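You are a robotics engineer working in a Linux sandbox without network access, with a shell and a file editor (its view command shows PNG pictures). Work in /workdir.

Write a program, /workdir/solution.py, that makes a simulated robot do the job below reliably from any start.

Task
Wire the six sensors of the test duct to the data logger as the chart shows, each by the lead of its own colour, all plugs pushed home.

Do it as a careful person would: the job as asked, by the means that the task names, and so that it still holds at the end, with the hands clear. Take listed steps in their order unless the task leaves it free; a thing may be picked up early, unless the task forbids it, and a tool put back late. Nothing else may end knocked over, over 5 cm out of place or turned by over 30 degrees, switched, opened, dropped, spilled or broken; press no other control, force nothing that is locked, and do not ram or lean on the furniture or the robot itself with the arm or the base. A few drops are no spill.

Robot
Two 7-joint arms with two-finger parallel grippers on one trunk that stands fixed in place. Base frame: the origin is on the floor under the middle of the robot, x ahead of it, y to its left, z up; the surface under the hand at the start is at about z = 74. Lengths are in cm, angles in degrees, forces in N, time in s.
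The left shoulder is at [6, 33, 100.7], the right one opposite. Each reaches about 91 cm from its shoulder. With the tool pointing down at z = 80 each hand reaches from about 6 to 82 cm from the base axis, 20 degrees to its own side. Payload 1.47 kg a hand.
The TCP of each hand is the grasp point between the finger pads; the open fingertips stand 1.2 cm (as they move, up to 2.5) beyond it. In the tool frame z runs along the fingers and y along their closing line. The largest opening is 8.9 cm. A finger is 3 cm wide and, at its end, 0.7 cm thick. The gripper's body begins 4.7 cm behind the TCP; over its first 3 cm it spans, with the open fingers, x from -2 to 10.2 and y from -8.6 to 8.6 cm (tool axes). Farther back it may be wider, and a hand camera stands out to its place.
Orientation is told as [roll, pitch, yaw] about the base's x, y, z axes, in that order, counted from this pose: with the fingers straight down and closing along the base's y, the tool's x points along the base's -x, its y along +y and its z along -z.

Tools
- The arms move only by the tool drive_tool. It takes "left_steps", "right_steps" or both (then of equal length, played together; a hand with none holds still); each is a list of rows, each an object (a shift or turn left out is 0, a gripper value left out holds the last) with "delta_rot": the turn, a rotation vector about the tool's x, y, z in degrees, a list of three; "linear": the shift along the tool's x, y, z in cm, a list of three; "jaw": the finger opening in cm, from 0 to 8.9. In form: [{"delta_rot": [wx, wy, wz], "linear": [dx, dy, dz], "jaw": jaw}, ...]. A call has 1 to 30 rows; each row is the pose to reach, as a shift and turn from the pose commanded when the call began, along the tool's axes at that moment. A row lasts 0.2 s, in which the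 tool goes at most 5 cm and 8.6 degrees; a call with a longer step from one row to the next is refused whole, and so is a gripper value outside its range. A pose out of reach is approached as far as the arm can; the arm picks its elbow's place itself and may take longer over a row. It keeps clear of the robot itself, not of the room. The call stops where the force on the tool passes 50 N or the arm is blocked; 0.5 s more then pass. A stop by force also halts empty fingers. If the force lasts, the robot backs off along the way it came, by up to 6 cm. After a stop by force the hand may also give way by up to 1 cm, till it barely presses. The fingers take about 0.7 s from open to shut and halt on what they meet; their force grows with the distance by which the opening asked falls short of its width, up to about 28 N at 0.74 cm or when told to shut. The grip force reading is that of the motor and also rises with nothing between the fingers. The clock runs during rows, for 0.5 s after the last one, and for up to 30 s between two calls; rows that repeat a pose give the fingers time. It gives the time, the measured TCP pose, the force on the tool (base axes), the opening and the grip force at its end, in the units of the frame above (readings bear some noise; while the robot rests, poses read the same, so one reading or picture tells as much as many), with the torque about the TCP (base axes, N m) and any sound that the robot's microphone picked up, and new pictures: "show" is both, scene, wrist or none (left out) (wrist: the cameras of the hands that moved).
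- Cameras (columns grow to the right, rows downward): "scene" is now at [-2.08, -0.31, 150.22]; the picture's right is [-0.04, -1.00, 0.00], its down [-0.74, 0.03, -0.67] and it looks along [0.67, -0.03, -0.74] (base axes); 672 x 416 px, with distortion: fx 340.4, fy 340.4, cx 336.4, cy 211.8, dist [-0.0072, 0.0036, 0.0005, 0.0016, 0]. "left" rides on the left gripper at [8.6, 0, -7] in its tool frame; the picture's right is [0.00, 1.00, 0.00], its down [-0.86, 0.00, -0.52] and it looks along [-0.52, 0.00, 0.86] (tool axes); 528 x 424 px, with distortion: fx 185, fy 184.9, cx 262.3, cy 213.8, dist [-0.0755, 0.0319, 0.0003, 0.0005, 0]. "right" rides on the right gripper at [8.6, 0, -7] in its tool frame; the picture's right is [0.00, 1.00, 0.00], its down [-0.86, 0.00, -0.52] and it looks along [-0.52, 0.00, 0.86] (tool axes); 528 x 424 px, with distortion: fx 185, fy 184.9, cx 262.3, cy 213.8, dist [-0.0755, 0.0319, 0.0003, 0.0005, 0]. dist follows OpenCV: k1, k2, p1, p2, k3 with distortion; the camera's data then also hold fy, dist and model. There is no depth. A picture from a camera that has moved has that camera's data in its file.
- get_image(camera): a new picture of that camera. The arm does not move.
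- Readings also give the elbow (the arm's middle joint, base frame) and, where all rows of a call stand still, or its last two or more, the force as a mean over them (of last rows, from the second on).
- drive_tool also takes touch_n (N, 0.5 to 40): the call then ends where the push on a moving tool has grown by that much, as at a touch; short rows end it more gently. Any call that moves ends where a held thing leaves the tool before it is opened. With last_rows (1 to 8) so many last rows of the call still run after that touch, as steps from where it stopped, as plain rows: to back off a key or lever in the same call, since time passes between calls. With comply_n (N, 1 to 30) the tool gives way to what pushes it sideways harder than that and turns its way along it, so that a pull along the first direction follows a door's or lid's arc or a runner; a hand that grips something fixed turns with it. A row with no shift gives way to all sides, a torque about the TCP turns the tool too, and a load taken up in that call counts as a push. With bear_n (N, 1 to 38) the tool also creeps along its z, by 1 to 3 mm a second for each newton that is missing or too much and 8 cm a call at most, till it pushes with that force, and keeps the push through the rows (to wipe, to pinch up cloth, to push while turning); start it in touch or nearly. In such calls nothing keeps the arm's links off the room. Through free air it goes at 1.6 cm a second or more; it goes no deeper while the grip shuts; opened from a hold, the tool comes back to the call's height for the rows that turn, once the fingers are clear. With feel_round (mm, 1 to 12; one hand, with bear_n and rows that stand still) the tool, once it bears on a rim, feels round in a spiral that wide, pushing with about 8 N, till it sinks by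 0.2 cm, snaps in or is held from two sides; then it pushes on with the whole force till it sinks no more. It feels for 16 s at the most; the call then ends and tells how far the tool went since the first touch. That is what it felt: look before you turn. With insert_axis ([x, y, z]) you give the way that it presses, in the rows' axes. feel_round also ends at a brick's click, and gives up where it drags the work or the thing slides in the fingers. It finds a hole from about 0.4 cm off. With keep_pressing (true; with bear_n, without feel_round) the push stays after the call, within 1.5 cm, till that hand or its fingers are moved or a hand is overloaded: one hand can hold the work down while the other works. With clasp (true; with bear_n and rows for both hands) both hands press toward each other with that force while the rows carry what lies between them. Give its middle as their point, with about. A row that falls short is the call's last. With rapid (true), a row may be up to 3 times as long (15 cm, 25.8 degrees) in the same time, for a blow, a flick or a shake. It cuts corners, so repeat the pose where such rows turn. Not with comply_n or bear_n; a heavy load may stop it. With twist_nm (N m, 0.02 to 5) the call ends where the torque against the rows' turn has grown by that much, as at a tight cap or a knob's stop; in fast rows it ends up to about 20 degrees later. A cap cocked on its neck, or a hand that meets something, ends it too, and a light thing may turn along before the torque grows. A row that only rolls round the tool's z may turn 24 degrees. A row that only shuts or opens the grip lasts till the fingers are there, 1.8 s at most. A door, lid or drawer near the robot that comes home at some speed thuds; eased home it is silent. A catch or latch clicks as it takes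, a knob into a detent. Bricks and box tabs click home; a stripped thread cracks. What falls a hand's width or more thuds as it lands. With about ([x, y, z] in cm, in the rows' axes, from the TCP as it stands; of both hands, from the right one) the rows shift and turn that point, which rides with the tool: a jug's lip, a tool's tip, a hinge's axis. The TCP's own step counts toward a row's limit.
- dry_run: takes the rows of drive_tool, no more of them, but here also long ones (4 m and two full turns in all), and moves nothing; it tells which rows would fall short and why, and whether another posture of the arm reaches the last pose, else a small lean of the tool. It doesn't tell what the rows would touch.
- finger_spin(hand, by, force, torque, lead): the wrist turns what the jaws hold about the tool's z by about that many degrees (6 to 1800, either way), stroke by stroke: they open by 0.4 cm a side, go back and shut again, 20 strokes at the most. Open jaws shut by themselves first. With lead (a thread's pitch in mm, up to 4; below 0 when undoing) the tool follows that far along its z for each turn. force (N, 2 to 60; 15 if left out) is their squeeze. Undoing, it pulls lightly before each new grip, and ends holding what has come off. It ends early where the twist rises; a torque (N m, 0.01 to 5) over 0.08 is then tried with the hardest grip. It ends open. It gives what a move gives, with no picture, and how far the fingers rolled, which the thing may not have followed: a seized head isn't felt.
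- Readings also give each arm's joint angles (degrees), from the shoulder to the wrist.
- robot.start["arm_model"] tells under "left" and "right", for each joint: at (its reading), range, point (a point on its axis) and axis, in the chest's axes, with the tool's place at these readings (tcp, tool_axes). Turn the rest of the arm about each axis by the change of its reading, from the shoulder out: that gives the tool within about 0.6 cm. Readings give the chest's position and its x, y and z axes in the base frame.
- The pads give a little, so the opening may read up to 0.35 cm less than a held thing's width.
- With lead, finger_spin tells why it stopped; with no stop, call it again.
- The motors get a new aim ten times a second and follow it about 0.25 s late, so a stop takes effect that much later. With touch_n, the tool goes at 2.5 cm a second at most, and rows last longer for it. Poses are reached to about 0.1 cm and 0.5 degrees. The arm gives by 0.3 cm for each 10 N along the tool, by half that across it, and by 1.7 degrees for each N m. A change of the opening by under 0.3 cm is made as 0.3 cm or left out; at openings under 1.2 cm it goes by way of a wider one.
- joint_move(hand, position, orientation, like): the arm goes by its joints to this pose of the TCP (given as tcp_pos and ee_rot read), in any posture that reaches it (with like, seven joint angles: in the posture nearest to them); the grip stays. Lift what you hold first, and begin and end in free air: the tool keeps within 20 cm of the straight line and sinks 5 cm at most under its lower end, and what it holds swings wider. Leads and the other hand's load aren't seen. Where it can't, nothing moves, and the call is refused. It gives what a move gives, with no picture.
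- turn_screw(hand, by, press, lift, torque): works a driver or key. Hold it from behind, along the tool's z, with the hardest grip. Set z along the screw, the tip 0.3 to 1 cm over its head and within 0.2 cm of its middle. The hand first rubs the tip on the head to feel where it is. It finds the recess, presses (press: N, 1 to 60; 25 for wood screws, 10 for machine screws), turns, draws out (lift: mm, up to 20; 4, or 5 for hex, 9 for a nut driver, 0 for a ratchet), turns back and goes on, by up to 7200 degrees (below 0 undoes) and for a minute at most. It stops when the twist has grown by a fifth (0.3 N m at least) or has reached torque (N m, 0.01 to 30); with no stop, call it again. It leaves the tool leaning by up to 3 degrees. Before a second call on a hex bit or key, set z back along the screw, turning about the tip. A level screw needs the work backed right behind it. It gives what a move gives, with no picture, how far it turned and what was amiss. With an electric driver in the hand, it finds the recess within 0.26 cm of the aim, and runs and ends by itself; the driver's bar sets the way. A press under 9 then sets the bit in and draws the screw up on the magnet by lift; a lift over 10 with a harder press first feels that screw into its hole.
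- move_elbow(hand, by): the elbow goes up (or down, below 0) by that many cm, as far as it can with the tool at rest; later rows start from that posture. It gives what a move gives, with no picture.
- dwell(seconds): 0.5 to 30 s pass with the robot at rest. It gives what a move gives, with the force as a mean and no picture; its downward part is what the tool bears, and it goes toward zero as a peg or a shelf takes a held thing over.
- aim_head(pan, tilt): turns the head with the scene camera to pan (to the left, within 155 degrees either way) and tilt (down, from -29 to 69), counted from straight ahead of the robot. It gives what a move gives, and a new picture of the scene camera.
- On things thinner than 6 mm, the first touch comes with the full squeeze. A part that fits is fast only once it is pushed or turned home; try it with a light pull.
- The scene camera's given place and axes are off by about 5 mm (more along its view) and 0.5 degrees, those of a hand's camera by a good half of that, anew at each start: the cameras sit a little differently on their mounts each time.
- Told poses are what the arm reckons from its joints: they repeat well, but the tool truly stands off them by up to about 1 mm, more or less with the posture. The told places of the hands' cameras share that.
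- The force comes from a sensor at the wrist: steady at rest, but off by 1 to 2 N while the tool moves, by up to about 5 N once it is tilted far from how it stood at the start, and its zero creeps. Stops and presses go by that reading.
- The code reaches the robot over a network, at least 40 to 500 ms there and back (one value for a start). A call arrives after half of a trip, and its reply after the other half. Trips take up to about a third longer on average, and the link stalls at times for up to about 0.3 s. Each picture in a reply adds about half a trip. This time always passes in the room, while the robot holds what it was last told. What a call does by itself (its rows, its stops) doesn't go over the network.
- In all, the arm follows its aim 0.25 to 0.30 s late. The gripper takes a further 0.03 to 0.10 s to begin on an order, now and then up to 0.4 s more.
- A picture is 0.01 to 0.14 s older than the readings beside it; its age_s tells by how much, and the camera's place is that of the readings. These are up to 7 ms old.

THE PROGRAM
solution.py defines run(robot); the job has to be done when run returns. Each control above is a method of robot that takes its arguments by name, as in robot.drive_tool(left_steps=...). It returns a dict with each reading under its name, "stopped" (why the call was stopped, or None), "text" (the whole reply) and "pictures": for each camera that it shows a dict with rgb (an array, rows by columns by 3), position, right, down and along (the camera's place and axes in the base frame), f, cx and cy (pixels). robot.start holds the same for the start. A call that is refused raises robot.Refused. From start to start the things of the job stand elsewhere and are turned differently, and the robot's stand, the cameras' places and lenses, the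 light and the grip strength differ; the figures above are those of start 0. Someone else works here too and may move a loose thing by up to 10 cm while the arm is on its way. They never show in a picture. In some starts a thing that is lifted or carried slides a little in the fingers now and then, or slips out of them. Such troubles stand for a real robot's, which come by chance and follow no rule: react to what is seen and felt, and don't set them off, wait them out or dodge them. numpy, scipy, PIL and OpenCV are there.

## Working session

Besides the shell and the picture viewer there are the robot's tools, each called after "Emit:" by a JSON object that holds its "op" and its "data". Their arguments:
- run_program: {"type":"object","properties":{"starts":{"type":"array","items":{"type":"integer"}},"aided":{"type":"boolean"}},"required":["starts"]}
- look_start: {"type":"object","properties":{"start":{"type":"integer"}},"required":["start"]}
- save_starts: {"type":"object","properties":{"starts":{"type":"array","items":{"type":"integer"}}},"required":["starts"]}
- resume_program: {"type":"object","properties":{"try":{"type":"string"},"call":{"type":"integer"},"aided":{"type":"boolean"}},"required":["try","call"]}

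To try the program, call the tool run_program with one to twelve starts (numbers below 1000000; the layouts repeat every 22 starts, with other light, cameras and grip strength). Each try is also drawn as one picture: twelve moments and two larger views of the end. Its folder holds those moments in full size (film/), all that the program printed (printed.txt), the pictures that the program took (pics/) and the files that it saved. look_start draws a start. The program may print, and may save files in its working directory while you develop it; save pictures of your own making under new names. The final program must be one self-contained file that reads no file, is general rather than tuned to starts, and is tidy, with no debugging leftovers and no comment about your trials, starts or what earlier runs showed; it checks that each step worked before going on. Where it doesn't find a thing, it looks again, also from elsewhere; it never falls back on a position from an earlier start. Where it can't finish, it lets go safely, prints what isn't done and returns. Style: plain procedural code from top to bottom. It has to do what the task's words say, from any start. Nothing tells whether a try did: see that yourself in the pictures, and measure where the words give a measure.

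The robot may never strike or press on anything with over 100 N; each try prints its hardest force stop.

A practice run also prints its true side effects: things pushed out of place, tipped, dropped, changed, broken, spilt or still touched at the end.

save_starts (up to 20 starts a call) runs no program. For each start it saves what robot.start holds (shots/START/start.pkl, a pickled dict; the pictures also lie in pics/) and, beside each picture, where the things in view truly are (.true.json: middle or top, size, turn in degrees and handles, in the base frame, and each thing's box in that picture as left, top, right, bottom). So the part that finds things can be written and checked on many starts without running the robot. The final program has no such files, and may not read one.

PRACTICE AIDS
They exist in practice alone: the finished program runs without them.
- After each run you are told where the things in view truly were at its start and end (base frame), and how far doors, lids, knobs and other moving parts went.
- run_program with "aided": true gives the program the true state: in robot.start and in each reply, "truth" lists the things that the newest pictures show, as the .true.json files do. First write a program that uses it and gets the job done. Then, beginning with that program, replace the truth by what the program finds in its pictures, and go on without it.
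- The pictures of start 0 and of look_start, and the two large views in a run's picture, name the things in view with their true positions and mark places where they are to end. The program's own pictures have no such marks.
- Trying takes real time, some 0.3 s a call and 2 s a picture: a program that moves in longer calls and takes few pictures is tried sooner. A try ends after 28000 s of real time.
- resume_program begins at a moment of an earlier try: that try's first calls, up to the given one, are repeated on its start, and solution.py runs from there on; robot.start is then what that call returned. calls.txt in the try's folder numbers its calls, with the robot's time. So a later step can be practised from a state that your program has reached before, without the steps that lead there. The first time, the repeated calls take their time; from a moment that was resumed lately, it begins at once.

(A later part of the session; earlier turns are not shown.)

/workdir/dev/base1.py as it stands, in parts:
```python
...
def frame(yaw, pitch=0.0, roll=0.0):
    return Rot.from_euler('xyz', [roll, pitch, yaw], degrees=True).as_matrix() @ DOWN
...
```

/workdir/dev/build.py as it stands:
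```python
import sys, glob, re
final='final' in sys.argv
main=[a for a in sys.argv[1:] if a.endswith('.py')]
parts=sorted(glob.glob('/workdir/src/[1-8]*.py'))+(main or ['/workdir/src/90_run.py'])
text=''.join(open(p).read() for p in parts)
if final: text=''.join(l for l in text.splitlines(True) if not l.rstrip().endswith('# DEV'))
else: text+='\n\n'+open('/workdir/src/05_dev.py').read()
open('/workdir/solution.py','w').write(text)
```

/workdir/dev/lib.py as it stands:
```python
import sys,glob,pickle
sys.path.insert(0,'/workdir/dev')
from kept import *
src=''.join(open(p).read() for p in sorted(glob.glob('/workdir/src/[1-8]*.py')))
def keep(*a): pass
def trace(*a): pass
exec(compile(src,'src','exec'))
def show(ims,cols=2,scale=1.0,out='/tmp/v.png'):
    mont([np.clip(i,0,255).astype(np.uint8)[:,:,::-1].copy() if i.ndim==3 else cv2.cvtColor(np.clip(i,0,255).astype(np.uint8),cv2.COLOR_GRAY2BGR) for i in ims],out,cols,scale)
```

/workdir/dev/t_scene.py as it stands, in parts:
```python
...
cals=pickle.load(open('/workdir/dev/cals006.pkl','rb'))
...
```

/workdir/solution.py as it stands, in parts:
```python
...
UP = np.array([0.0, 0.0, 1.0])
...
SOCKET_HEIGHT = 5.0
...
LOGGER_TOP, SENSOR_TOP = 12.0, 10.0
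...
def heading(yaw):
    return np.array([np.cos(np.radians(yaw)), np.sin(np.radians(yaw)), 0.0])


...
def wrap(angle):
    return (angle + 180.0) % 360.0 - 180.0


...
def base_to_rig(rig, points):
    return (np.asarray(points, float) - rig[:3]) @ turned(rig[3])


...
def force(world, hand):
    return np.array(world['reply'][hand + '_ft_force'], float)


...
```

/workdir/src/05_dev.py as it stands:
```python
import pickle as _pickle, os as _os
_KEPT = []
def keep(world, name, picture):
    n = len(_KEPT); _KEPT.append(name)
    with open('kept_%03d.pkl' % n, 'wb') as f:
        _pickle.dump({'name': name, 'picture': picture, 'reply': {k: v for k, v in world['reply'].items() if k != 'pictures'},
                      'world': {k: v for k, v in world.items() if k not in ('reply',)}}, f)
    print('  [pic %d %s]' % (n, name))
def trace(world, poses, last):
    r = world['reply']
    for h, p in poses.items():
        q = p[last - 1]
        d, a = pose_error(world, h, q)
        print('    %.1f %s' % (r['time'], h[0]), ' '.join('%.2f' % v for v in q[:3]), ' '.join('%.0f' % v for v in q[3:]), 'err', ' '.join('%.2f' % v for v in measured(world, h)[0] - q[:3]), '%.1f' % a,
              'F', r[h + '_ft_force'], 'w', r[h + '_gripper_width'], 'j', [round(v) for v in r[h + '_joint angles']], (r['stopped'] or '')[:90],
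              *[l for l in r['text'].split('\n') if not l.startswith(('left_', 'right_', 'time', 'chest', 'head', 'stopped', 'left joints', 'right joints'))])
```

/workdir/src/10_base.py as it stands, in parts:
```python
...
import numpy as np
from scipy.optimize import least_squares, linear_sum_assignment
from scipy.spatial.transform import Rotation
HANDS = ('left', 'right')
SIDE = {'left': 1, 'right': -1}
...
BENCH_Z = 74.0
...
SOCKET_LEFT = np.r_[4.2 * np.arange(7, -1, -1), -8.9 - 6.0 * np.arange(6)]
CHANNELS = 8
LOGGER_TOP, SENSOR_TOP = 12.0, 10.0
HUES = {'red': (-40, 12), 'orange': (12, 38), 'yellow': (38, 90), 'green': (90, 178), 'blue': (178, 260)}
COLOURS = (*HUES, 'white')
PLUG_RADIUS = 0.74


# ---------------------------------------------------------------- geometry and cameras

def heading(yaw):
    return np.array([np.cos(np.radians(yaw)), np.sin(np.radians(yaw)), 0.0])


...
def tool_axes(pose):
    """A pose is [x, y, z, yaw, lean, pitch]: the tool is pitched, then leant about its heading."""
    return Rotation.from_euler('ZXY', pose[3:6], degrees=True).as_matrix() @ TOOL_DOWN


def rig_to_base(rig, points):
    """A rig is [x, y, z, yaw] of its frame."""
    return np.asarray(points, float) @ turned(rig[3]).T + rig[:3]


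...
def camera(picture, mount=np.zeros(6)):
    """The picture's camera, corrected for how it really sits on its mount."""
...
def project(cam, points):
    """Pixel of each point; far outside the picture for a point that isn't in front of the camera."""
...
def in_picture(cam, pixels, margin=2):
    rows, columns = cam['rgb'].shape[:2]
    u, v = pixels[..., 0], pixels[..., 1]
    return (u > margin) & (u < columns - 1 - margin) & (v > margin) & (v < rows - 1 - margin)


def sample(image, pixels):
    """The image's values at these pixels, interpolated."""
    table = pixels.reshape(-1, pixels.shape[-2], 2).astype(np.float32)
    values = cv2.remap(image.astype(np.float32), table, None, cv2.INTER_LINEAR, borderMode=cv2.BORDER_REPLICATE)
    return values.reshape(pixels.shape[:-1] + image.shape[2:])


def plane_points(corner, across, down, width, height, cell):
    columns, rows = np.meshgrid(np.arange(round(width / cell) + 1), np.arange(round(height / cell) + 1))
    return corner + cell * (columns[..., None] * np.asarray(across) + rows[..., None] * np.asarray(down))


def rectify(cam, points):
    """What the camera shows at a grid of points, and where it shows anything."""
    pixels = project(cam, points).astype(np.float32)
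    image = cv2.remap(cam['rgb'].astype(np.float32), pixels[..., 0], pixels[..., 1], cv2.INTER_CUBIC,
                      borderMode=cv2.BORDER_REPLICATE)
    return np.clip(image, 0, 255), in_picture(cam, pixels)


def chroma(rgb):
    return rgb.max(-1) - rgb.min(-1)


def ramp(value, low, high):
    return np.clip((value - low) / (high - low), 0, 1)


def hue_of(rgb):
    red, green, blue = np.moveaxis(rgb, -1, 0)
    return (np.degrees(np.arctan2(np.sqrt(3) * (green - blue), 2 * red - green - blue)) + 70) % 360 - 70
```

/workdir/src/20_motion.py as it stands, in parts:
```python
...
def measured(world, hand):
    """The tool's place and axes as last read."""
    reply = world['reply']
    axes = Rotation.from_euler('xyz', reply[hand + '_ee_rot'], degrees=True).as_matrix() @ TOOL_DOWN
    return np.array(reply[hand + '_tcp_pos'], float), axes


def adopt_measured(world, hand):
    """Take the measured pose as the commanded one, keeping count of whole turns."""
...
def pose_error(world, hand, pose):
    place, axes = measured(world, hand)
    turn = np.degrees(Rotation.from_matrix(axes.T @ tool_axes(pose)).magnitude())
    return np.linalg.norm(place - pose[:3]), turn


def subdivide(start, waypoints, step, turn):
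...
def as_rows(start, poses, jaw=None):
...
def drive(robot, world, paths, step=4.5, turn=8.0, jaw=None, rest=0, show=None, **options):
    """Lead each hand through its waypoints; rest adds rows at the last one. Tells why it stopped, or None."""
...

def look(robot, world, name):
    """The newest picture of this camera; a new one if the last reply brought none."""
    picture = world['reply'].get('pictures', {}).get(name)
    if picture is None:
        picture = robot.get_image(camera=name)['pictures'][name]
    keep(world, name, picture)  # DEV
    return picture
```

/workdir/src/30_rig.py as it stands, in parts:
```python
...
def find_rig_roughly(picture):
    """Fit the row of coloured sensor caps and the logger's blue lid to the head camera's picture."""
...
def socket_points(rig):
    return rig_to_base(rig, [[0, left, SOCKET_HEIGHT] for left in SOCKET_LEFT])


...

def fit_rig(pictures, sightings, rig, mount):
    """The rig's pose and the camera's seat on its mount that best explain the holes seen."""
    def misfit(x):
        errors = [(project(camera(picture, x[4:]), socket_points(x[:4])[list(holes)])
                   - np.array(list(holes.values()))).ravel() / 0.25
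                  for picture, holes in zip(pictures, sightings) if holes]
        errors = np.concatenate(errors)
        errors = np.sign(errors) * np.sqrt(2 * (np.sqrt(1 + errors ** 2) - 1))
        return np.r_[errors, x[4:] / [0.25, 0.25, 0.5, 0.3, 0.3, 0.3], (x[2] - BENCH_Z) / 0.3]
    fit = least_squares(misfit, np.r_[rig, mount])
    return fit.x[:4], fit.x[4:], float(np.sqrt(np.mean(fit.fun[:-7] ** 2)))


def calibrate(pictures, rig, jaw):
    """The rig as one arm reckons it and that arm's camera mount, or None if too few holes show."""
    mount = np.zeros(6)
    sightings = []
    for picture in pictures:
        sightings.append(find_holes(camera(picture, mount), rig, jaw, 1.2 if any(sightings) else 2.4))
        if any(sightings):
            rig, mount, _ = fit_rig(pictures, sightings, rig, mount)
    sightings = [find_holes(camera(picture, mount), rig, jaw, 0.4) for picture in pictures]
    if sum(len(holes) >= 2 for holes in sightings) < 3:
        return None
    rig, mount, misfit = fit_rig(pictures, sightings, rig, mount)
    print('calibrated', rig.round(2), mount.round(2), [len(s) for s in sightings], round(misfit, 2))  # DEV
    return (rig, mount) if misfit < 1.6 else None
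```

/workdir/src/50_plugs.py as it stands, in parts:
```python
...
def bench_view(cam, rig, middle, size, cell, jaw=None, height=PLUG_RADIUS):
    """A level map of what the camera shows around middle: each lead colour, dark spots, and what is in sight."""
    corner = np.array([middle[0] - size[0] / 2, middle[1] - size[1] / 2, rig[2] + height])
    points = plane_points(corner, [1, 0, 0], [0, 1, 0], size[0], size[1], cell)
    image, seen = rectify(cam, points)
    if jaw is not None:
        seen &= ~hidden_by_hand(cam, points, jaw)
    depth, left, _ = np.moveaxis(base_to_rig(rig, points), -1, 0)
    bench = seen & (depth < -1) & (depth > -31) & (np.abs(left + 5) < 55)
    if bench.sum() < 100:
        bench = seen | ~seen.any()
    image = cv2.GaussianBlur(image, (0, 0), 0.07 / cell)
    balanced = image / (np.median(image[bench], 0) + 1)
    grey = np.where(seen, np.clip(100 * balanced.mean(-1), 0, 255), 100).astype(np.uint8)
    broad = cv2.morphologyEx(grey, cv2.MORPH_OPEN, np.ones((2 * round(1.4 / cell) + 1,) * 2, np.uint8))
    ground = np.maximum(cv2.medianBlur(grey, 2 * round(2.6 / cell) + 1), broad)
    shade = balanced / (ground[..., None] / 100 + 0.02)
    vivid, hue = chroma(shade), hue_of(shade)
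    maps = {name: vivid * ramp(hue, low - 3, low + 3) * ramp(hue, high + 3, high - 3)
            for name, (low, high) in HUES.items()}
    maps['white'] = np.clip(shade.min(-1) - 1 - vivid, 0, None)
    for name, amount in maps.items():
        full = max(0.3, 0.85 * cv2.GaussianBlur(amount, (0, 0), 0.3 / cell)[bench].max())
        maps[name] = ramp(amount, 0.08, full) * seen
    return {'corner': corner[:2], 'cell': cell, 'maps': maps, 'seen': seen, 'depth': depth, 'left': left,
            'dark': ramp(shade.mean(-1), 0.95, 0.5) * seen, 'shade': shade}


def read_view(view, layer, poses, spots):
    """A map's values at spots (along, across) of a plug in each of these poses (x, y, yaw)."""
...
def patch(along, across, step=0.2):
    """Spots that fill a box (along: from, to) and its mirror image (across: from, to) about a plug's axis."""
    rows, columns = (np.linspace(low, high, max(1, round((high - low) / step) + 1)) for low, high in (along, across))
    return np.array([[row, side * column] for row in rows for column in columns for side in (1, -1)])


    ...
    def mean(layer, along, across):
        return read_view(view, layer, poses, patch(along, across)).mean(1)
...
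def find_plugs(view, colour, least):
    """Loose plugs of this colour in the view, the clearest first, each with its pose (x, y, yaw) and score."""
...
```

```bash
cd /workdir; python3 - <<'E'
p='src/20_motion.py'; t=open(p).read()
a=t.index("def look(")
t=t[:a]+'''def move(robot, world, paths, exact=False, **options):
    """A drive through free air; exact adds a second one for what the first has missed."""
    stopped = drive(robot, world, paths, **options)
    for hand in paths:
        adopt_measured(world, hand)
    for hand, path in paths.items():
        off, turn = pose_error(world, hand, np.array(path[-1], float))
        if not stopped and (off > 3 or turn > 8):
            stopped = 'the arm fell short'
        elif not stopped and exact and (off > 0.06 or turn > 0.5):
            stopped = move(robot, world, {hand: path[-1:]})
    return stopped


def in_reach(robot, world, hand, waypoints):
    start = world['pose'][hand]
    poses = subdivide(start, waypoints, 30, 60)
    return 'every row is in reach' in robot.dry_run(**{hand + '_steps': as_rows(start, poses)})['text']


def set_jaw(robot, world, hand, jaw):
    """Open or shut the fingers in place and tell the opening that results."""
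    drive(robot, world, {hand: [world['pose'][hand]]}, jaw=jaw, rest=1)
    return world['reply'][hand + '_gripper_width']


def shifted(pose, shift):
    return np.r_[pose[:3] + shift, pose[3:]]


def backed(pose, distance):
    """The pose drawn back along the fingers."""
    return shifted(pose, -distance * tool_axes(pose)[:, 2])


def at_height(pose, z):
    return np.r_[pose[:2], z, pose[3:]]


def rig_pose(rig, depth, left, height, yaw=0.0, pitch=0.0):
    return np.r_[rig_to_base(rig, [depth, left, height]), rig[3] + yaw, 0.0, pitch]


def park(robot, world, hands, show=None):
    """Up, then out to the side, where the arms hide nothing of the bench from the head."""
    paths = {}
    for hand in hands:
        pose = world['pose'][hand]
        clear = backed(pose, max(0.0, BENCH_Z + TRAVEL_HEIGHT - pose[2]))
        paths[hand] = [clear, [34, 52 * SIDE[hand], BENCH_Z + 32, 60 * SIDE[hand], 0, 0]]
    return move(robot, world, paths, show=show)


def look(robot, world, name):
    """The newest picture of this camera; a new one if the last reply brought none."""
    picture = world['reply'].get('pictures', {}).get(name)
    if picture is None:
        picture = robot.get_image(camera=name)['pictures'][name]
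    if name in HANDS:
        picture['tool'] = measured(world, name)
    keep(world, name, picture)  # DEV
    return picture
'''
open(p,'w').write(t)

p='src/10_base.py'; t=open(p).read()
t=t.replace('''PLUG_RADIUS = 0.74
''','''PLUG_RADIUS = 0.74
PIN_TIP = 2.9           # from the middle of the plug's coloured body
PIN_LENGTH = 0.9

TRAVEL_HEIGHT = 17.0    # of the TCP over the bench: the fingers clear all the equipment
CARRY_HEIGHT = 11.5     # a held plug clears those that are plugged in
JAW = 2.4               # the opening that goes round a plug
''')
open(p,'w').write(t)

p='src/30_rig.py'; t=open(p).read()
t=t.replace('''def fit_rig(pictures, sightings, rig, mount):
    """The rig's pose and the camera's seat on its mount that best explain the holes seen."""
    def misfit(x):
        errors = [(project(camera(picture, x[4:]), socket_points(x[:4])[list(holes)])
                   - np.array(list(holes.values()))).ravel() / 0.25
                  for picture, holes in zip(pictures, sightings) if holes]
        errors = np.concatenate(errors)
        errors = np.sign(errors) * np.sqrt(2 * (np.sqrt(1 + errors ** 2) - 1))
        return np.r_[errors, x[4:] / [0.25, 0.25, 0.5, 0.3, 0.3, 0.3], (x[2] - BENCH_Z) / 0.3]
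    fit = least_squares(misfit, np.r_[rig, mount])
    return fit.x[:4], fit.x[4:], float(np.sqrt(np.mean(fit.fun[:-7] ** 2)))
''','''def find_finger_gap(pictures):
    """A point midway between the nearly shut fingers, and the column where the first picture shows it."""
    middle = np.array([-1.5, 0.0, 1.1])
    spots = plane_points(middle - [0, 1.2, 0.8], [0, 1, 0], [0, 0, 1], 2.4, 1.6, 0.03)
    offsets = []
    for picture in pictures:
        place, axes = picture['tool']
        profile = rectify(camera(picture), place + spots @ axes.T)[0].mean((0, 2))
        dark = np.percentile(profile, 25)
        weight = np.clip(profile - dark - 0.4 * (profile.max() - dark), 1e-6, None)
        offsets.append(weight @ spots[0, :, 1] / weight.sum())
    place, axes = pictures[0]['tool']
    seen = place + axes @ (middle + [0, np.median(offsets), 0])
    return place + axes @ middle, project(camera(pictures[0]), seen)[0]


def fit_rig(pictures, sightings, gap, rig, mount):
    """The rig's pose and the camera's seat on its mount that best explain the holes and the gap seen."""
    def misfit(x):
        errors = [(project(camera(picture, x[4:]), socket_points(x[:4])[list(holes)])
                   - np.array(list(holes.values()))).ravel() / 0.25
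                  for picture, holes in zip(pictures, sightings) if holes]
        errors = np.concatenate(errors)
        errors = np.sign(errors) * np.sqrt(2 * (np.sqrt(1 + errors ** 2) - 1))
        return np.r_[errors, x[4:] / [0.25, 0.25, 0.5, 0.3, 0.3, 0.3], (x[2] - BENCH_Z) / 0.05,
                     (project(camera(pictures[0], x[4:]), gap[0])[0] - gap[1]) / 0.15]
    fit = least_squares(misfit, np.r_[rig, mount])
    return fit.x[:4], fit.x[4:], float(np.sqrt(np.mean(fit.fun[:-8] ** 2)))
''')
t=t.replace("    mount = np.zeros(6)\n    sightings = []","    mount, gap = np.zeros(6), find_finger_gap(pictures)\n    sightings = []")
t=t.replace("fit_rig(pictures, sightings, rig, mount)","fit_rig(pictures, sightings, gap, rig, mount)")
t=t.replace("misfit < 1.6","misfit < 1.9")
t+='''

def survey_rig(robot, world):
    """Find the rig from the head, then fix it for each arm with that hand's camera."""
    park(robot, world, HANDS, show='scene')
    rough = find_rig_roughly(look(robot, world, 'scene'))
    for pan in (0, 20, -20):
        if rough is None:
            world['reply'] = robot.aim_head(pan=pan, tilt=48)
            rough = find_rig_roughly(look(robot, world, 'scene'))
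    if rough is None:
        return False
    middle = {'left': SOCKET_LEFT[:CHANNELS].mean(), 'right': SOCKET_LEFT[CHANNELS:].mean() + 2}
    views = [(-12, 0, 17, 12, -25), (-9, 0, 14, 55, -10), (-6, -4, 11.5, 12, -10), (-7, 5, 11.5, 25, -12)]
    for aside in (0.0, 2.0, -3.0):
        hands = [hand for hand in HANDS if hand not in world['rig']]
        pictures = {hand: [] for hand in hands}
        for depth, out, height, yaw, pitch in views * bool(hands):
            move(robot, world, {hand: [rig_pose(rough, depth, middle[hand] + (out + aside) * SIDE[hand], height,
                                                yaw * SIDE[hand], pitch)] for hand in hands},
                 jaw=0.5, rest=2, show='wrist')
            for hand in hands:
                pictures[hand].append(look(robot, world, hand))
        for hand in hands:
            found = calibrate(pictures[hand], rough, 0.5)
            if found:
                world['rig'][hand], world['mount'][hand] = found
    park(robot, world, ['left'])
    return len(world['rig']) == len(HANDS)
'''
open(p,'w').write(t)
E
cat > src/40_chart.py <<'E'


# ---------------------------------------------------------------- reading the chart

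GLYPHS = '''
..+##+. .+###+. .+###+. ..####. +#####. .#####. ######+ .####+.
.+###+. +#####+ +#####+ .+####. +#####. +#####+ +#####+ +#####+
.+###+. +##+##+ +##+##+ .+####. +#+.... +##.##+ ...+##+ ###+##+
..+##+. +##+### .+..##+ .#####. +####+. +##.... ...###. ###+##+
..+##+. .+..##+ ...###. .#####. +#####. ###++.. ...##+. +#####.
..+##+. ...+##. ...###. +##+##. +#++##+ ######. ..+##.. .#####.
..+##+. ...##+. ...+##+ +#++##. ....##+ ######+ ..###.. +##+##+
..+##+. ..###.. ++..##+ ##++##. ++..##+ ###.### .+##+.. ##+.##+
..+##+. .+##... ##+.##+ ######+ ##+.##+ ###.##+ .+##... ###.##+
..+##+. .###++. +##+##+ ######+ ###+##+ +##+##+ .###... +#####+
..+##+. +#####+ +#####. ...+##. +#####. .#####. .###... +#####.
..+##+. +#####+ .+###+. ...+#+. .+##+.. .+##++. .##+... .+###+.
'''


def digit_templates():
    """The digits 1 to 8 as the chart prints them, at ten pixels a centimetre."""
    lines = [line.split() for line in GLYPHS.strip().split('\n')]
    inks = [np.array([['.+#'.index(mark) for mark in line[k]] for line in lines], np.float32) for k in range(CHANNELS)]
    return [cv2.GaussianBlur(np.pad(cv2.resize(ink, (15, 26)), 3), (0, 0), 0.6) for ink in inks]


def name_colours(samples):
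    """The names of six colour samples, one of each colour, or None if they aren't that."""
    palest = (chroma(samples) / (samples.max(-1) + 1)).argmin()
    balanced = samples / (samples[palest] + 1)
    hues = hue_of(balanced)
    names = ['white'] * len(samples)
    for k, (name, (low, high)) in zip([k for k in np.argsort(hues) if k != palest], HUES.items()):
        if not low - 8 < hues[k] < high + 8 or chroma(balanced[k]) < 0.2 * balanced[k].max():
            return None
        names[k] = name
    return names


def read_chart(cam, rig):
    """The channel for each colour, from the chart that leans behind the duct; None unless all rows are clear."""
    slope = np.array([np.sin(np.radians(19.6)), 0, np.cos(np.radians(19.6))])
    corner = np.array([19.6, 20, 15.4]) + 26 * slope
    image = rectify(cam, rig_to_base(rig, plane_points(corner, [0, -1, 0], -slope, 46, 32, 0.1)))[0]
    matches = np.array([cv2.dilate(cv2.matchTemplate(-image.mean(-1), digit, cv2.TM_CCOEFF_NORMED), np.ones((5, 5)))
                        for digit in digit_templates()])
    rows = np.round(38.5 * np.arange(len(COLOURS))).astype(int)
    any_digit = matches.max(0)[:, 320:]
    column_fit = sum(any_digit[row:row + 100] for row in rows)
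    top, column = np.unravel_index(column_fit.argmax(), column_fit.shape)
    fits = matches[:, top + rows, 320 + column].T
    swatches = np.array([np.median(image[top + row + 9:top + row + 23, column + 28:column + 52], (0, 1)) for row in rows])
    names, channels, ranked = name_colours(swatches), fits.argmax(1) + 1, np.sort(fits, 1)
    print('chart', names, channels, ranked[:, -1].round(2), (ranked[:, -1] - ranked[:, -2]).round(2))  # DEV
    clear = ranked[:, -1].min() > 0.7 and (ranked[:, -1] - ranked[:, -2]).min() > 0.015
    return dict(zip(names, channels)) if names and clear and len(set(channels)) == len(rows) else None


def read_caps(cam, rig):
    """The colour of each sensor, from left to right."""
    spots = [[[depth, left + side, SENSOR_TOP] for depth in (1.0, 1.8, 2.6) for side in (-0.8, 0, 0.8)]
             for left in SOCKET_LEFT[CHANNELS:]]
    pixels = project(cam, rig_to_base(rig, spots))
    return name_colours(np.median(sample(cam['rgb'], pixels), 1)) if in_picture(cam, pixels).all() else None


def read_wiring(robot, world):
    """The twelve connections to be made, each a colour and a socket; None if they can't be read."""
    rig, channels, caps = world['rig']['right'], None, None
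    path = [rig_pose(rig, -8, -17, 24, -10, -20)]
    for view in ((2, -17, 30, -10, -33), (0, -15, 33, -5, -40), (4, -19, 28, -10, -28), (-3, -18, 26, -10, -36)):
        move(robot, world, {'right': path + [rig_pose(rig, *view)]}, jaw=8.9, rest=2, show='wrist')
        cam, path = camera(look(robot, world, 'right'), world['mount']['right']), []
        channels, caps = channels or read_chart(cam, rig), caps or read_caps(cam, rig)
        if channels and caps:
            return [{'colour': colour, 'socket': socket, 'done': False}
                    for k, colour in enumerate(caps) for socket in (channels[colour] - 1, CHANNELS + k)]
    return None
E
sed -i 's/from scipy.optimize import least_squares, linear_sum_assignment/from scipy.optimize import least_squares/' src/10_base.py
cat > /tmp/a.py <<'E'
import sys; sys.path.insert(0,'/workdir/dev')
from t_scene import *
for s in (4,11,14,17):
    r='006_start%d'%s
    rig0=find_rig_roughly(K(r,0)['picture'])
    def P(n):
        k=K(r,n); k['picture']['tool']=measured(k,k['name']); return k['picture']
    cal={h:calibrate([P(n) for n in range(3+i,11,2)],rig0,0.5) for i,h in enumerate(HANDS)}
    cals[s]=cal
    rig,mount=cal['right']
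    cam=camera(K(r,12)['picture'],mount)
    read_chart(cam,rig); print(read_caps(cam,rig))
pickle.dump(cals,open('/workdir/dev/cals006.pkl','wb'))
E
python3 /tmp/a.py
```

```text
rough [70.55  6.3  74.    0.  ] 0.86
calibrated [70.48  4.96 73.97 -0.21] [-0.02  0.39  0.18 -0.08  0.1   0.27] [9, 5, 7, 4] 0.62
calibrated [70.45  4.76 74.03 -0.05] [-0.07 -0.03 -0.06 -0.18  0.11 -0.05] [8, 3, 6, 4] 0.59Traceback (most recent call last):
  File "/tmp/a.py", line 12, in <module>
    read_chart(cam,rig); print(read_caps(cam,rig))
    ~~~~~~~~~~^^^^^^^^^
  File "src", line 487, in read_chart
ValueError: operands could not be broadcast together with shapes (100,121) (98,121) 
```

```bash
cd /workdir; sed -i 's/any_digit\[row:row + 100\] for row in rows/any_digit[row + 20:row + 90] for row in rows/; s/    top, column = np.unravel_index(column_fit.argmax(), column_fit.shape)/    top, column = np.unravel_index(column_fit.argmax(), column_fit.shape) + np.array([20, 0])/' src/40_chart.py; python3 /tmp/a.py | grep -v rough
```

```text
calibrated [70.48  4.96 73.97 -0.21] [-0.02  0.39  0.18 -0.08  0.1   0.27] [9, 5, 7, 4] 0.62
calibrated [70.45  4.76 74.03 -0.05] [-0.07 -0.03 -0.06 -0.18  0.11 -0.05] [8, 3, 6, 4] 0.59
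chart ['red', 'yellow', 'green', 'blue', 'white', 'orange'] [3 1 6 4 8 7] [0.95 0.97 0.94 0.92 0.95 0.95] [0.12 0.23 0.05 0.1  0.06 0.17]
['red', 'yellow', 'green', 'blue', 'white', 'orange']
calibrated [ 65.41 -15.17  74.    -0.33] [-0.18  0.05 -0.37  0.02 -0.08  0.05] [9, 5, 7, 5] 0.54
calibrated [ 65.49 -15.13  73.98  -0.03] [ 0.25  0.04 -0.12 -0.35 -0.16 -0.28] [7, 4, 7, 4] 0.49
chart ['red', 'yellow', 'green', 'blue', 'white', 'orange'] [3 1 6 4 8 7] [0.95 0.96 0.94 0.93 0.93 0.95] [0.15 0.21 0.06 0.09 0.05 0.15]
['red', 'yellow', 'green', 'blue', 'white', 'orange']
calibrated [ 70.36 -15.34  74.03  -0.06] [ 0.01 -0.04 -0.31  0.7   0.38  0.23] [9, 5, 7, 4] 1.04
calibrated [ 70.57 -15.18  73.98  -0.34] [ 0.1  -0.14  0.36 -0.75  0.15  0.32] [8, 3, 6, 4] 1.3
chart ['red', 'yellow', 'green', 'blue', 'white', 'orange'] [3 1 6 4 8 7] [0.94 0.96 0.95 0.96 0.95 0.95] [0.11 0.21 0.05 0.1  0.06 0.15]
['red', 'yellow', 'green', 'blue', 'white', 'orange']
calibrated [ 60.48 -10.09  73.98  -0.3 ] [0.01 0.1  0.53 0.16 0.01 0.06] [9, 5, 7, 4] 0.63
calibrated [ 60.45 -10.1   74.02   0.19] [-0.26  0.37 -0.24  0.06 -0.24 -0.21] [7, 3, 7, 4] 0.57
chart ['red', 'yellow', 'green', 'blue', 'white', 'orange'] [3 1 6 4 8 7] [0.85 0.97 0.95 0.95 0.96 0.94] [0.14 0.22 0.05 0.1  0.07 0.15]
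['red', 'yellow', 'green', 'blue', 'white', 'orange']
```

```bash
cd /workdir; python3 - <<'E'
p='src/50_plugs.py'; t=open(p).read()
t=t.replace('''    return {'corner': corner[:2], 'cell': cell, 'maps': maps, 'seen': seen, 'depth': depth, 'left': left,
            'dark': ramp(shade.mean(-1), 0.95, 0.5) * seen, 'shade': shade}
''','''    busy = np.maximum(ramp(vivid, 0.2, 0.45), ramp(shade.min(-1), 1.2, 1.5))
    return {'corner': corner[:2], 'cell': cell, 'maps': maps, 'depth': depth, 'left': left,
            'seen': seen, 'shade': shade,  # DEV
            'dark': ramp(shade.mean(-1), 0.95, 0.5) * seen, 'busy': busy * seen}
''')
t+='''

def locate(robot, world, hand, colour, near, radius):
    """The plug of this colour that the hand's camera shows within radius of a place, if any, and the view."""
    cam = camera(look(robot, world, hand), world['mount'][hand])
    view = bench_view(cam, world['rig'][hand], near, (2 * radius + 12,) * 2, 0.1, JAW)
    plugs = [plug for plug in find_plugs(view, colour, 1.05) if np.linalg.norm(plug['pose'][:2] - near[:2]) < radius]
    print('  locate', colour, [(p['pose'].round(2).tolist(), round(p['score'], 2)) for p in plugs])  # DEV
    return max(plugs, key=lambda plug: plug['score'], default=None), view
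'''
open(p,'w').write(t)
E
cat > src/60_grasp.py <<'E'


# ---------------------------------------------------------------- taking a plug from the bench

def hand_outline():
    """Points on the fingers, the gripper's body and the hand camera, in the tool's frame."""
    points = []
    for z in np.arange(2.5, -12.1, -0.68):
        wide, thick = np.interp(-z, [-2.5, 0, 4.3], [1.9, 2.7, 6.4]), np.interp(-z, [1, 4.3], [1.5, 2.2])
        points += [[x, y, z] for x in np.array([-1, 0, 1]) * np.interp(-z, [1, 4.3], [1.5, 0.7]) for y in (-wide, wide)]
        points += [[x, y, z] for x in (-thick, thick) for y in np.linspace(-1, 1, 7) * min(wide, 4)]
    points += [[x, y, z] for x in (5, 7.5, 10.2) for y in (-2.4, -1, 0, 1, 2.4) for z in (-4.7, -7, -10)]
    return np.array(points + [[-5.7, y, z] for y in (-2.5, 0, 2.5) for z in (-8.6, -11)])


def clearance(world, hand, poses):
    """The least gap between the hand in these poses and the logger, the sensors and what is plugged in."""
    boxes = [[[0, -3.2, -1], [14, 32.5, LOGGER_TOP]], [[0, -41.2, -1], [14, -3.2, SENSOR_TOP]]]
    for end in world['ends']:
        if end['done']:
            middle = np.array([-2.1, SOCKET_LEFT[end['socket']], SOCKET_HEIGHT])
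            boxes.append([middle - [2.1, 0.75, 0.75], middle + [2.1, 0.75, 0.75]])
    boxes, outline = np.array(boxes), hand_outline()
    points = base_to_rig(world['rig'][hand], np.concatenate([pose[:3] + outline @ tool_axes(pose).T for pose in poses]))
    gaps = np.maximum(boxes[:, 0] - points[:, None], points[:, None] - boxes[:, 1])
    return np.linalg.norm(np.maximum(gaps, 0), axis=-1).min()


def hand_yaw(hand, yaw):
    """The same heading, counted the way round that this hand's wrist can turn."""
    return wrap(yaw - 140 * SIDE[hand]) + 140 * SIDE[hand]


def bench_pose(rig, place, angles, jaw):
    """The pose with the fingertips on the bench and their middle line through a plug's axis at place."""
    axes = tool_axes(np.r_[0, 0, 0, angles])
    tips = np.array([[x, side * (jaw / 2 + 0.7), 2.5] for x in (-1.5, 1.5) for side in (1, -1)])
    height = -(tips @ axes[2]).min()
    return np.r_[place[:2] - axes[:2, 2] * (PLUG_RADIUS - height) / axes[2, 2], rig[2] + height, angles]


def grasp_pose(world, hand, plug, style):
    """The most upright pose round the plug that keeps the hand off the rig, or None."""
    place = plug['pose'][:2] - 0.15 * heading(plug['pose'][2])[:2]
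    yaw = hand_yaw(hand, plug['pose'][2] + style['flip'])
    for lean, pitch in [(lean, style['pitch']) for lean in (0, 5, -5, 10, -10, 14, -14)] + [(0, -11), (8, -11), (-8, -11)]:
        pose = bench_pose(world['rig'][hand], place, [yaw, lean, pitch], JAW)
        if clearance(world, hand, [backed(pose, back) for back in (0, 1.5, 3, 5.5)]) > 0.45:
            return pose
    return None


def hover_pose(world, hand, plug, style):
    yaw = hand_yaw(hand, plug['pose'][2] + style['flip'])
    return np.r_[plug['pose'][:2], world['rig'][hand][2] + TRAVEL_HEIGHT, yaw, 0, style['pitch']]


def rise(robot, world, hand):
    """Draw the hand back along its fingers to the travelling height."""
    pose = world['pose'][hand]
    climb = max(0.0, world['rig'][hand][2] + TRAVEL_HEIGHT - pose[2])
    return move(robot, world, {hand: [backed(pose, climb / -tool_axes(pose)[2, 2])]})


def rake(robot, world, hand, plug):
    """With shut, slanting fingers, draw a plug that lies too near the rig out on to the open bench."""
    rig = world['rig'][hand]
    depth, left, _ = base_to_rig(rig, np.r_[plug['pose'][:2], rig[2]])
    angles = [rig[3] + 90 * SIDE[hand], -39 * SIDE[hand], 0]
    towards_cord = -np.sign(np.sin(np.radians(plug['pose'][2] - rig[3])))
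    for aside in np.array([0.4, 1.5, -1.5, 3, 4.5, 6]) * towards_cord:
        start = bench_pose(rig, rig_to_base(rig, [min(depth + 1.9, -1.4), left + aside, 0]), angles, 0)
        if clearance(world, hand, [shifted(start, [0, 0, up] - 1.2 * heading(rig[3])) for up in (0, 2, 4)]) > 0:
            break
    else:
        return False
    print('  rake', round(depth, 1), round(left, 1), aside)  # DEV
    high = rig[2] + TRAVEL_HEIGHT
    if not move(robot, world, {hand: [at_height(start, high), shifted(start, 2.2 * UP)]}, jaw=0, exact=True):
        drive(robot, world, {hand: [shifted(start, -0.3 * UP)]}, step=0.3, touch_n=4)
        low = shifted(world['pose'][hand], 0.15 * UP)
        drawn = shifted(low, -max(2.5, depth + 7.2) * heading(rig[3]))
        drive(robot, world, {hand: [low, drawn]}, step=0.6, rest=1)
    away = shifted(world['pose'][hand], 0.5 * heading(rig[3]) + UP)
    move(robot, world, {hand: [away, at_height(away, high)]})
    return True


def close_on_plug(robot, world, hand, pose, crowded):
    """Feel down to the bench and shut the fingers; they stay above any cord beside the plug if it is crowded."""
    if move(robot, world, {hand: [backed(pose, 1.9)]}, exact=True):
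        return False
    drive(robot, world, {hand: [backed(pose, -0.3)]}, step=0.28, touch_n=3)
    touched = measured(world, hand)[0][2] - pose[2]
    print('  touched', round(touched, 2), 'crowded', crowded)  # DEV
    if touched > 0.75:
        return False
    for lift in (0.08, 0.42)[crowded:]:
        drive(robot, world, {hand: [backed(pose, max(lift, touched + 0.05))]}, jaw=JAW)
        width = set_jaw(robot, world, hand, 0)
        print('  width', width, force(world, hand))  # DEV
        if 1.2 < width < 1.62:
            return True
        set_jaw(robot, world, hand, JAW)
    return False


def pick_up(robot, world, hand, plug, style):
    """Look at the plug from above and from close by, and grip it. Gives its pin's tip in the tool's frame, or None."""
    for _ in range(5):
        rise(robot, world, hand)
        if move(robot, world, {hand: [hover_pose(world, hand, plug, style)]}, jaw=JAW, rest=1, show='wrist'):
            return None
        plug = locate(robot, world, hand, plug['colour'], plug['pose'], 11)[0]
        if plug is None:
            return None
        pose = grasp_pose(world, hand, plug, style)
        if pose is None:
            if not rake(robot, world, hand, plug):
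                return None
            continue
        if move(robot, world, {hand: [backed(pose, 13), backed(pose, 5.5)]}, rest=1, show='wrist'):
            return None
        close, view = locate(robot, world, hand, plug['colour'], plug['pose'], 1.5)
        if close is None or abs(wrap(close['pose'][2] - plug['pose'][2])) > 15:
            continue
        plug, pose = close, grasp_pose(world, hand, close, style)
        if pose is None:
            continue
        beside = read_view(view, view['busy'], plug['pose'], patch((-1.8, 1.5), (1.15, 1.7), 0.14))
        print('  grasp', pose.round(2), 'beside', round(float(beside.mean()), 3))  # DEV
        if not close_on_plug(robot, world, hand, pose, bool(beside.mean() > 0.03)):
            return None
        place, axes = measured(world, hand)
        tip = np.r_[plug['pose'][:2], world['rig'][hand][2] + PLUG_RADIUS] + PIN_TIP * heading(plug['pose'][2])
        return {'tip': (axes.T @ (tip - place)) * [1, 0, 1], 'pitch': pose[5], 'from': pose}
    return None


def holding(world, hand):
    return 1.1 < world['reply'][hand + '_gripper_width'] < 1.7


def put_down(robot, world, hand, pose):
    """Lay the held plug on the bench at a grasp's pose and let go."""
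    height = world['rig'][hand][2] + CARRY_HEIGHT
    if holding(world, hand):
        move(robot, world, {hand: [at_height(world['pose'][hand], height), backed(pose, height - pose[2]),
                                   backed(pose, 2.0)]}, step=3)
    if holding(world, hand) and pose_error(world, hand, pose)[0] < 3:
        drive(robot, world, {hand: [pose]}, step=0.3, touch_n=3)
    set_jaw(robot, world, hand, JAW)
E
cat > src/70_insert.py <<'E'


# ---------------------------------------------------------------- plugging in

def socket_pose(rig, socket, grip, depth, offset=(0.0, 0.0)):
    """The pose that has the held pin's tip this deep in a socket, offset to the left and upward."""
    pose = np.r_[0, 0, 0, rig[3], grip['lean'], grip['pitch']]
    tip = rig_to_base(rig, [depth, SOCKET_LEFT[socket] + offset[0], SOCKET_HEIGHT + 0.08 + offset[1]])
    return shifted(pose, tip - tool_axes(pose) @ grip['tip'])


def tip_place(world, hand, grip):
    place, axes = measured(world, hand)
    return base_to_rig(world['rig'][hand], place + axes @ grip['tip'])


def socket_style(robot, world, hand, socket):
    """How this hand has to slant to push into a socket with reach to spare, or None if it can't."""
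    if (hand, socket) not in world['styles']:
        rig = world['rig'][hand]
        away = np.sign(socket_points(rig)[socket][1] - 33 * SIDE[hand])
        world['styles'][hand, socket] = None
        for lean, pitch in ((0, -5), (12, -5), (22, -5), (26, -10)):
            style = {'lean': lean * away, 'pitch': pitch, 'flip': 0, 'tip': np.array([-3.0, 0, 2.0])}
            if in_reach(robot, world, hand, [shifted(socket_pose(rig, socket, style, -4), 6 * UP),
                                             socket_pose(rig, socket, style, -1), socket_pose(rig, socket, style, 4.5)]):
                world['styles'][hand, socket] = style
                break
    return world['styles'][hand, socket]


def find_hole(robot, world, hand, socket, grip):
    """Touch the panel with the pin and press lightly here and there till it sinks in. Gives depth and offset."""
    rig = world['rig'][hand]
    offset = np.array([world['aside'][hand], 0.0])
    touched = drive(robot, world, {hand: [socket_pose(rig, socket, grip, 1.3, offset)]}, step=0.2, touch_n=3)
    face = tip_place(world, hand, grip)[0]
    print('  face', round(face, 2), force(world, hand), bool(touched))  # DEV
    if not touched or not holding(world, hand) or not -0.9 < face < 0.7:
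        return None
    path = []
    for spot in offset + 0.36 * np.array([(0, 0), (0, 1), (0, -1), (1, 0), (-1, 0), (0, 2), (0, -2), (1, 1), (-1, 1),
                                          (1, -1), (-1, -1), (2, 0), (-2, 0), (0, 3), (0, -3)]):
        path += [socket_pose(rig, socket, grip, face - 0.3, spot)] * bool(path) * 2
        drive(robot, world, {hand: path + [socket_pose(rig, socket, grip, face + 0.55, spot)]}, step=0.3, rest=1)
        sunk = tip_place(world, hand, grip)[0] - face
        print('  probe', spot.round(2), round(sunk, 2), force(world, hand))  # DEV
        if not holding(world, hand):
            return None
        if sunk > 0.12:
            return face, spot
        path = [socket_pose(rig, socket, grip, face - 0.3, spot)] * 2
    return None


def push_home(robot, world, hand):
    """Push on along the socket, harder and harder, till the plug snaps in."""
    inward = heading(world['rig'][hand][3])
    for advance in [0.7] + [0.25] * 8:
        if 'snap' in world['reply']['text'] or -force(world, hand) @ inward > 42 or not holding(world, hand):
            break
        if drive(robot, world, {hand: [shifted(world['pose'][hand], advance * inward)]}, step=0.2, rest=1):
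            break
        print('  push', base_to_rig(world['rig'][hand], measured(world, hand)[0]).round(2), force(world, hand), 'snap' in world['reply']['text'])  # DEV
    return 'snap' in world['reply']['text']


def let_go(robot, world, hand):
    """Take the push off, open the fingers and draw them clear."""
    place = measured(world, hand)[0]
    drive(robot, world, {hand: [np.r_[place, world['pose'][hand][3:]]]}, step=0.5)
    set_jaw(robot, world, hand, JAW)
    rise(robot, world, hand)


def plug_in(robot, world, hand, socket, grip):
    """Carry the held plug to its socket and push it home; if that fails, lay it down again."""
    rig, start = world['rig'][hand], world['pose'][hand]
    height = rig[2] + CARRY_HEIGHT
    before = socket_pose(rig, socket, grip, -1.1, (world['aside'][hand], 0))
    above = at_height(socket_pose(rig, socket, grip, -3.0), height)
    stopped = move(robot, world, {hand: [backed(start, 2), backed(start, height - start[2]), above,
                                         shifted(before, UP - 0.5 * heading(rig[3])), before]},
                   step=3, exact=True, rest=1, show='wrist')
    look(robot, world, hand)  # DEV
    hole = None if stopped or not holding(world, hand) else find_hole(robot, world, hand, socket, grip)
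    if hole and push_home(robot, world, hand):
        found = tip_place(world, hand, grip) - [0, SOCKET_LEFT[socket], SOCKET_HEIGHT]
        print('  seated', hand, socket, found.round(2), 'travel', round(found[0] - hole[0], 2))  # DEV
        world['aside'][hand] += 0.6 * (found[1] - world['aside'][hand])
        let_go(robot, world, hand)
        return True
    depth = tip_place(world, hand, grip)[0]
    if depth > -1:
        move(robot, world, {hand: [shifted(world['pose'][hand], -(depth + 4) * heading(rig[3]))]}, step=0.5)
    put_down(robot, world, hand, grip['from'])
    return False
E
cat > src/90_run.py <<'E'


# ---------------------------------------------------------------- the job

def own_hand(socket):
    return 'left' if socket < CHANNELS else 'right'


def setbacks(world, plug):
    """How often a plug has been tried in vain at about this place."""
    return sum(colour == plug['colour'] and np.linalg.norm(place - plug['pose'][:2]) < 3
               for colour, place in world['setbacks'])


def pair_up(world, plugs):
    """Give each open connection one of the plugs seen: of two loose ends, the left one goes to the logger."""
    rig, pairs = world['rig']['left'], []
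    for colour in COLOURS:
        ends = [end for end in world['ends'] if end['colour'] == colour and not end['done']]
        seen = sorted((plug for plug in plugs if plug['colour'] == colour),
                      key=lambda plug: 0.2 * setbacks(world, plug) - plug['score'])[:len(ends)]
        for plug in seen:
            plug['depth'], plug['left'], _ = base_to_rig(rig, np.r_[plug['pose'][:2], rig[2]])
        if len(seen) < len(ends) and seen and seen[0]['left'] < -5:
            ends = ends[1:]
        pairs += zip(ends, sorted(seen, key=lambda plug: -plug['left']))
    return pairs


def next_pair(world, pairs):
    """Work outward from the rig, and don't fill a socket over a plug that still lies under it."""
    def cost(pair):
        end, plug = pair
        covered = [other['depth'] > -11 and abs(other['left'] - SOCKET_LEFT[end['socket']]) < 5
                   for _, other in pairs if other is not plug]
        return -plug['depth'] + 12 * sum(covered) + 10 * setbacks(world, plug)
    return min(pairs, key=cost)


def loose_plugs(robot, world):
    """The loose plugs of the leads not yet connected, as the head sees them."""
    rig = world['rig']['left']
    view = bench_view(camera(look(robot, world, 'scene')), rig, rig_to_base(rig, [-13, -5, 0]), (48, 140), 0.2)
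    colours = {end['colour'] for end in world['ends'] if not end['done']}
    return [plug for colour in colours for plug in find_plugs(view, colour, 0.65)]


def connect(robot, world, end, plug):
    """Take this plug to its socket. Tells whether it has snapped in."""
    for hand in sorted(HANDS, key=lambda hand: hand != own_hand(end['socket'])):
        style = socket_style(robot, world, hand, end['socket'])
        if style and in_reach(robot, world, hand, [hover_pose(world, hand, plug, style),
                                                   backed(hover_pose(world, hand, plug, style), -14)]):
            break
    else:
        return False
    grip = pick_up(robot, world, hand, plug, style)
    done = bool(grip) and plug_in(robot, world, hand, end['socket'], {**style, **grip})
    park(robot, world, [hand], show='scene')
    return done


def run(robot):
    world = {'reply': robot.start, 'pose': {hand: np.zeros(6) for hand in HANDS}, 'rig': {}, 'mount': {},
             'aside': {hand: 0.0 for hand in HANDS}, 'styles': {}, 'setbacks': []}
    for hand in HANDS:
        adopt_measured(world, hand)
    if not survey_rig(robot, world):
        print('Nothing is wired: the logger and the sensors were not found.')
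        return
    world['ends'] = read_wiring(robot, world)
    park(robot, world, ['right'], show='scene')
    if world['ends'] is None:
        print('Nothing is wired: the chart could not be read.')
        return
    for _ in range(20):
        pairs = pair_up(world, loose_plugs(robot, world))
        if not pairs:
            break
        end, plug = next_pair(world, pairs)
        print('NEXT', world['reply']['time'], end, plug['pose'].round(1), round(plug['score'], 2), len(pairs))  # DEV
        end['done'] = connect(robot, world, end, plug)
        if not end['done']:
            world['setbacks'].append((plug['colour'], plug['pose'][:2]))
    print('.\n' * 200 + 'DONE', sum(end['done'] for end in world['ends']), 'setbacks', len(world['setbacks']))  # DEV
E
python3 - <<'E'
p='/workdir/src/05_dev.py'; t=open(p).read()
t=t.replace("'F', r[h + '_ft_force'],","'F', r[h + '_ft_force'].tolist() if hasattr(r[h + '_ft_force'], 'tolist') else r[h + '_ft_force'],")
t="np.set_printoptions(suppress=True)\n"+t
open(p,'w').write(t)
E
python3 dev/build.py && python3 -c "import solution" && python3 -m pyflakes solution.py 2>/dev/null; wc -l solution.py
```

```text
968 solution.py
```

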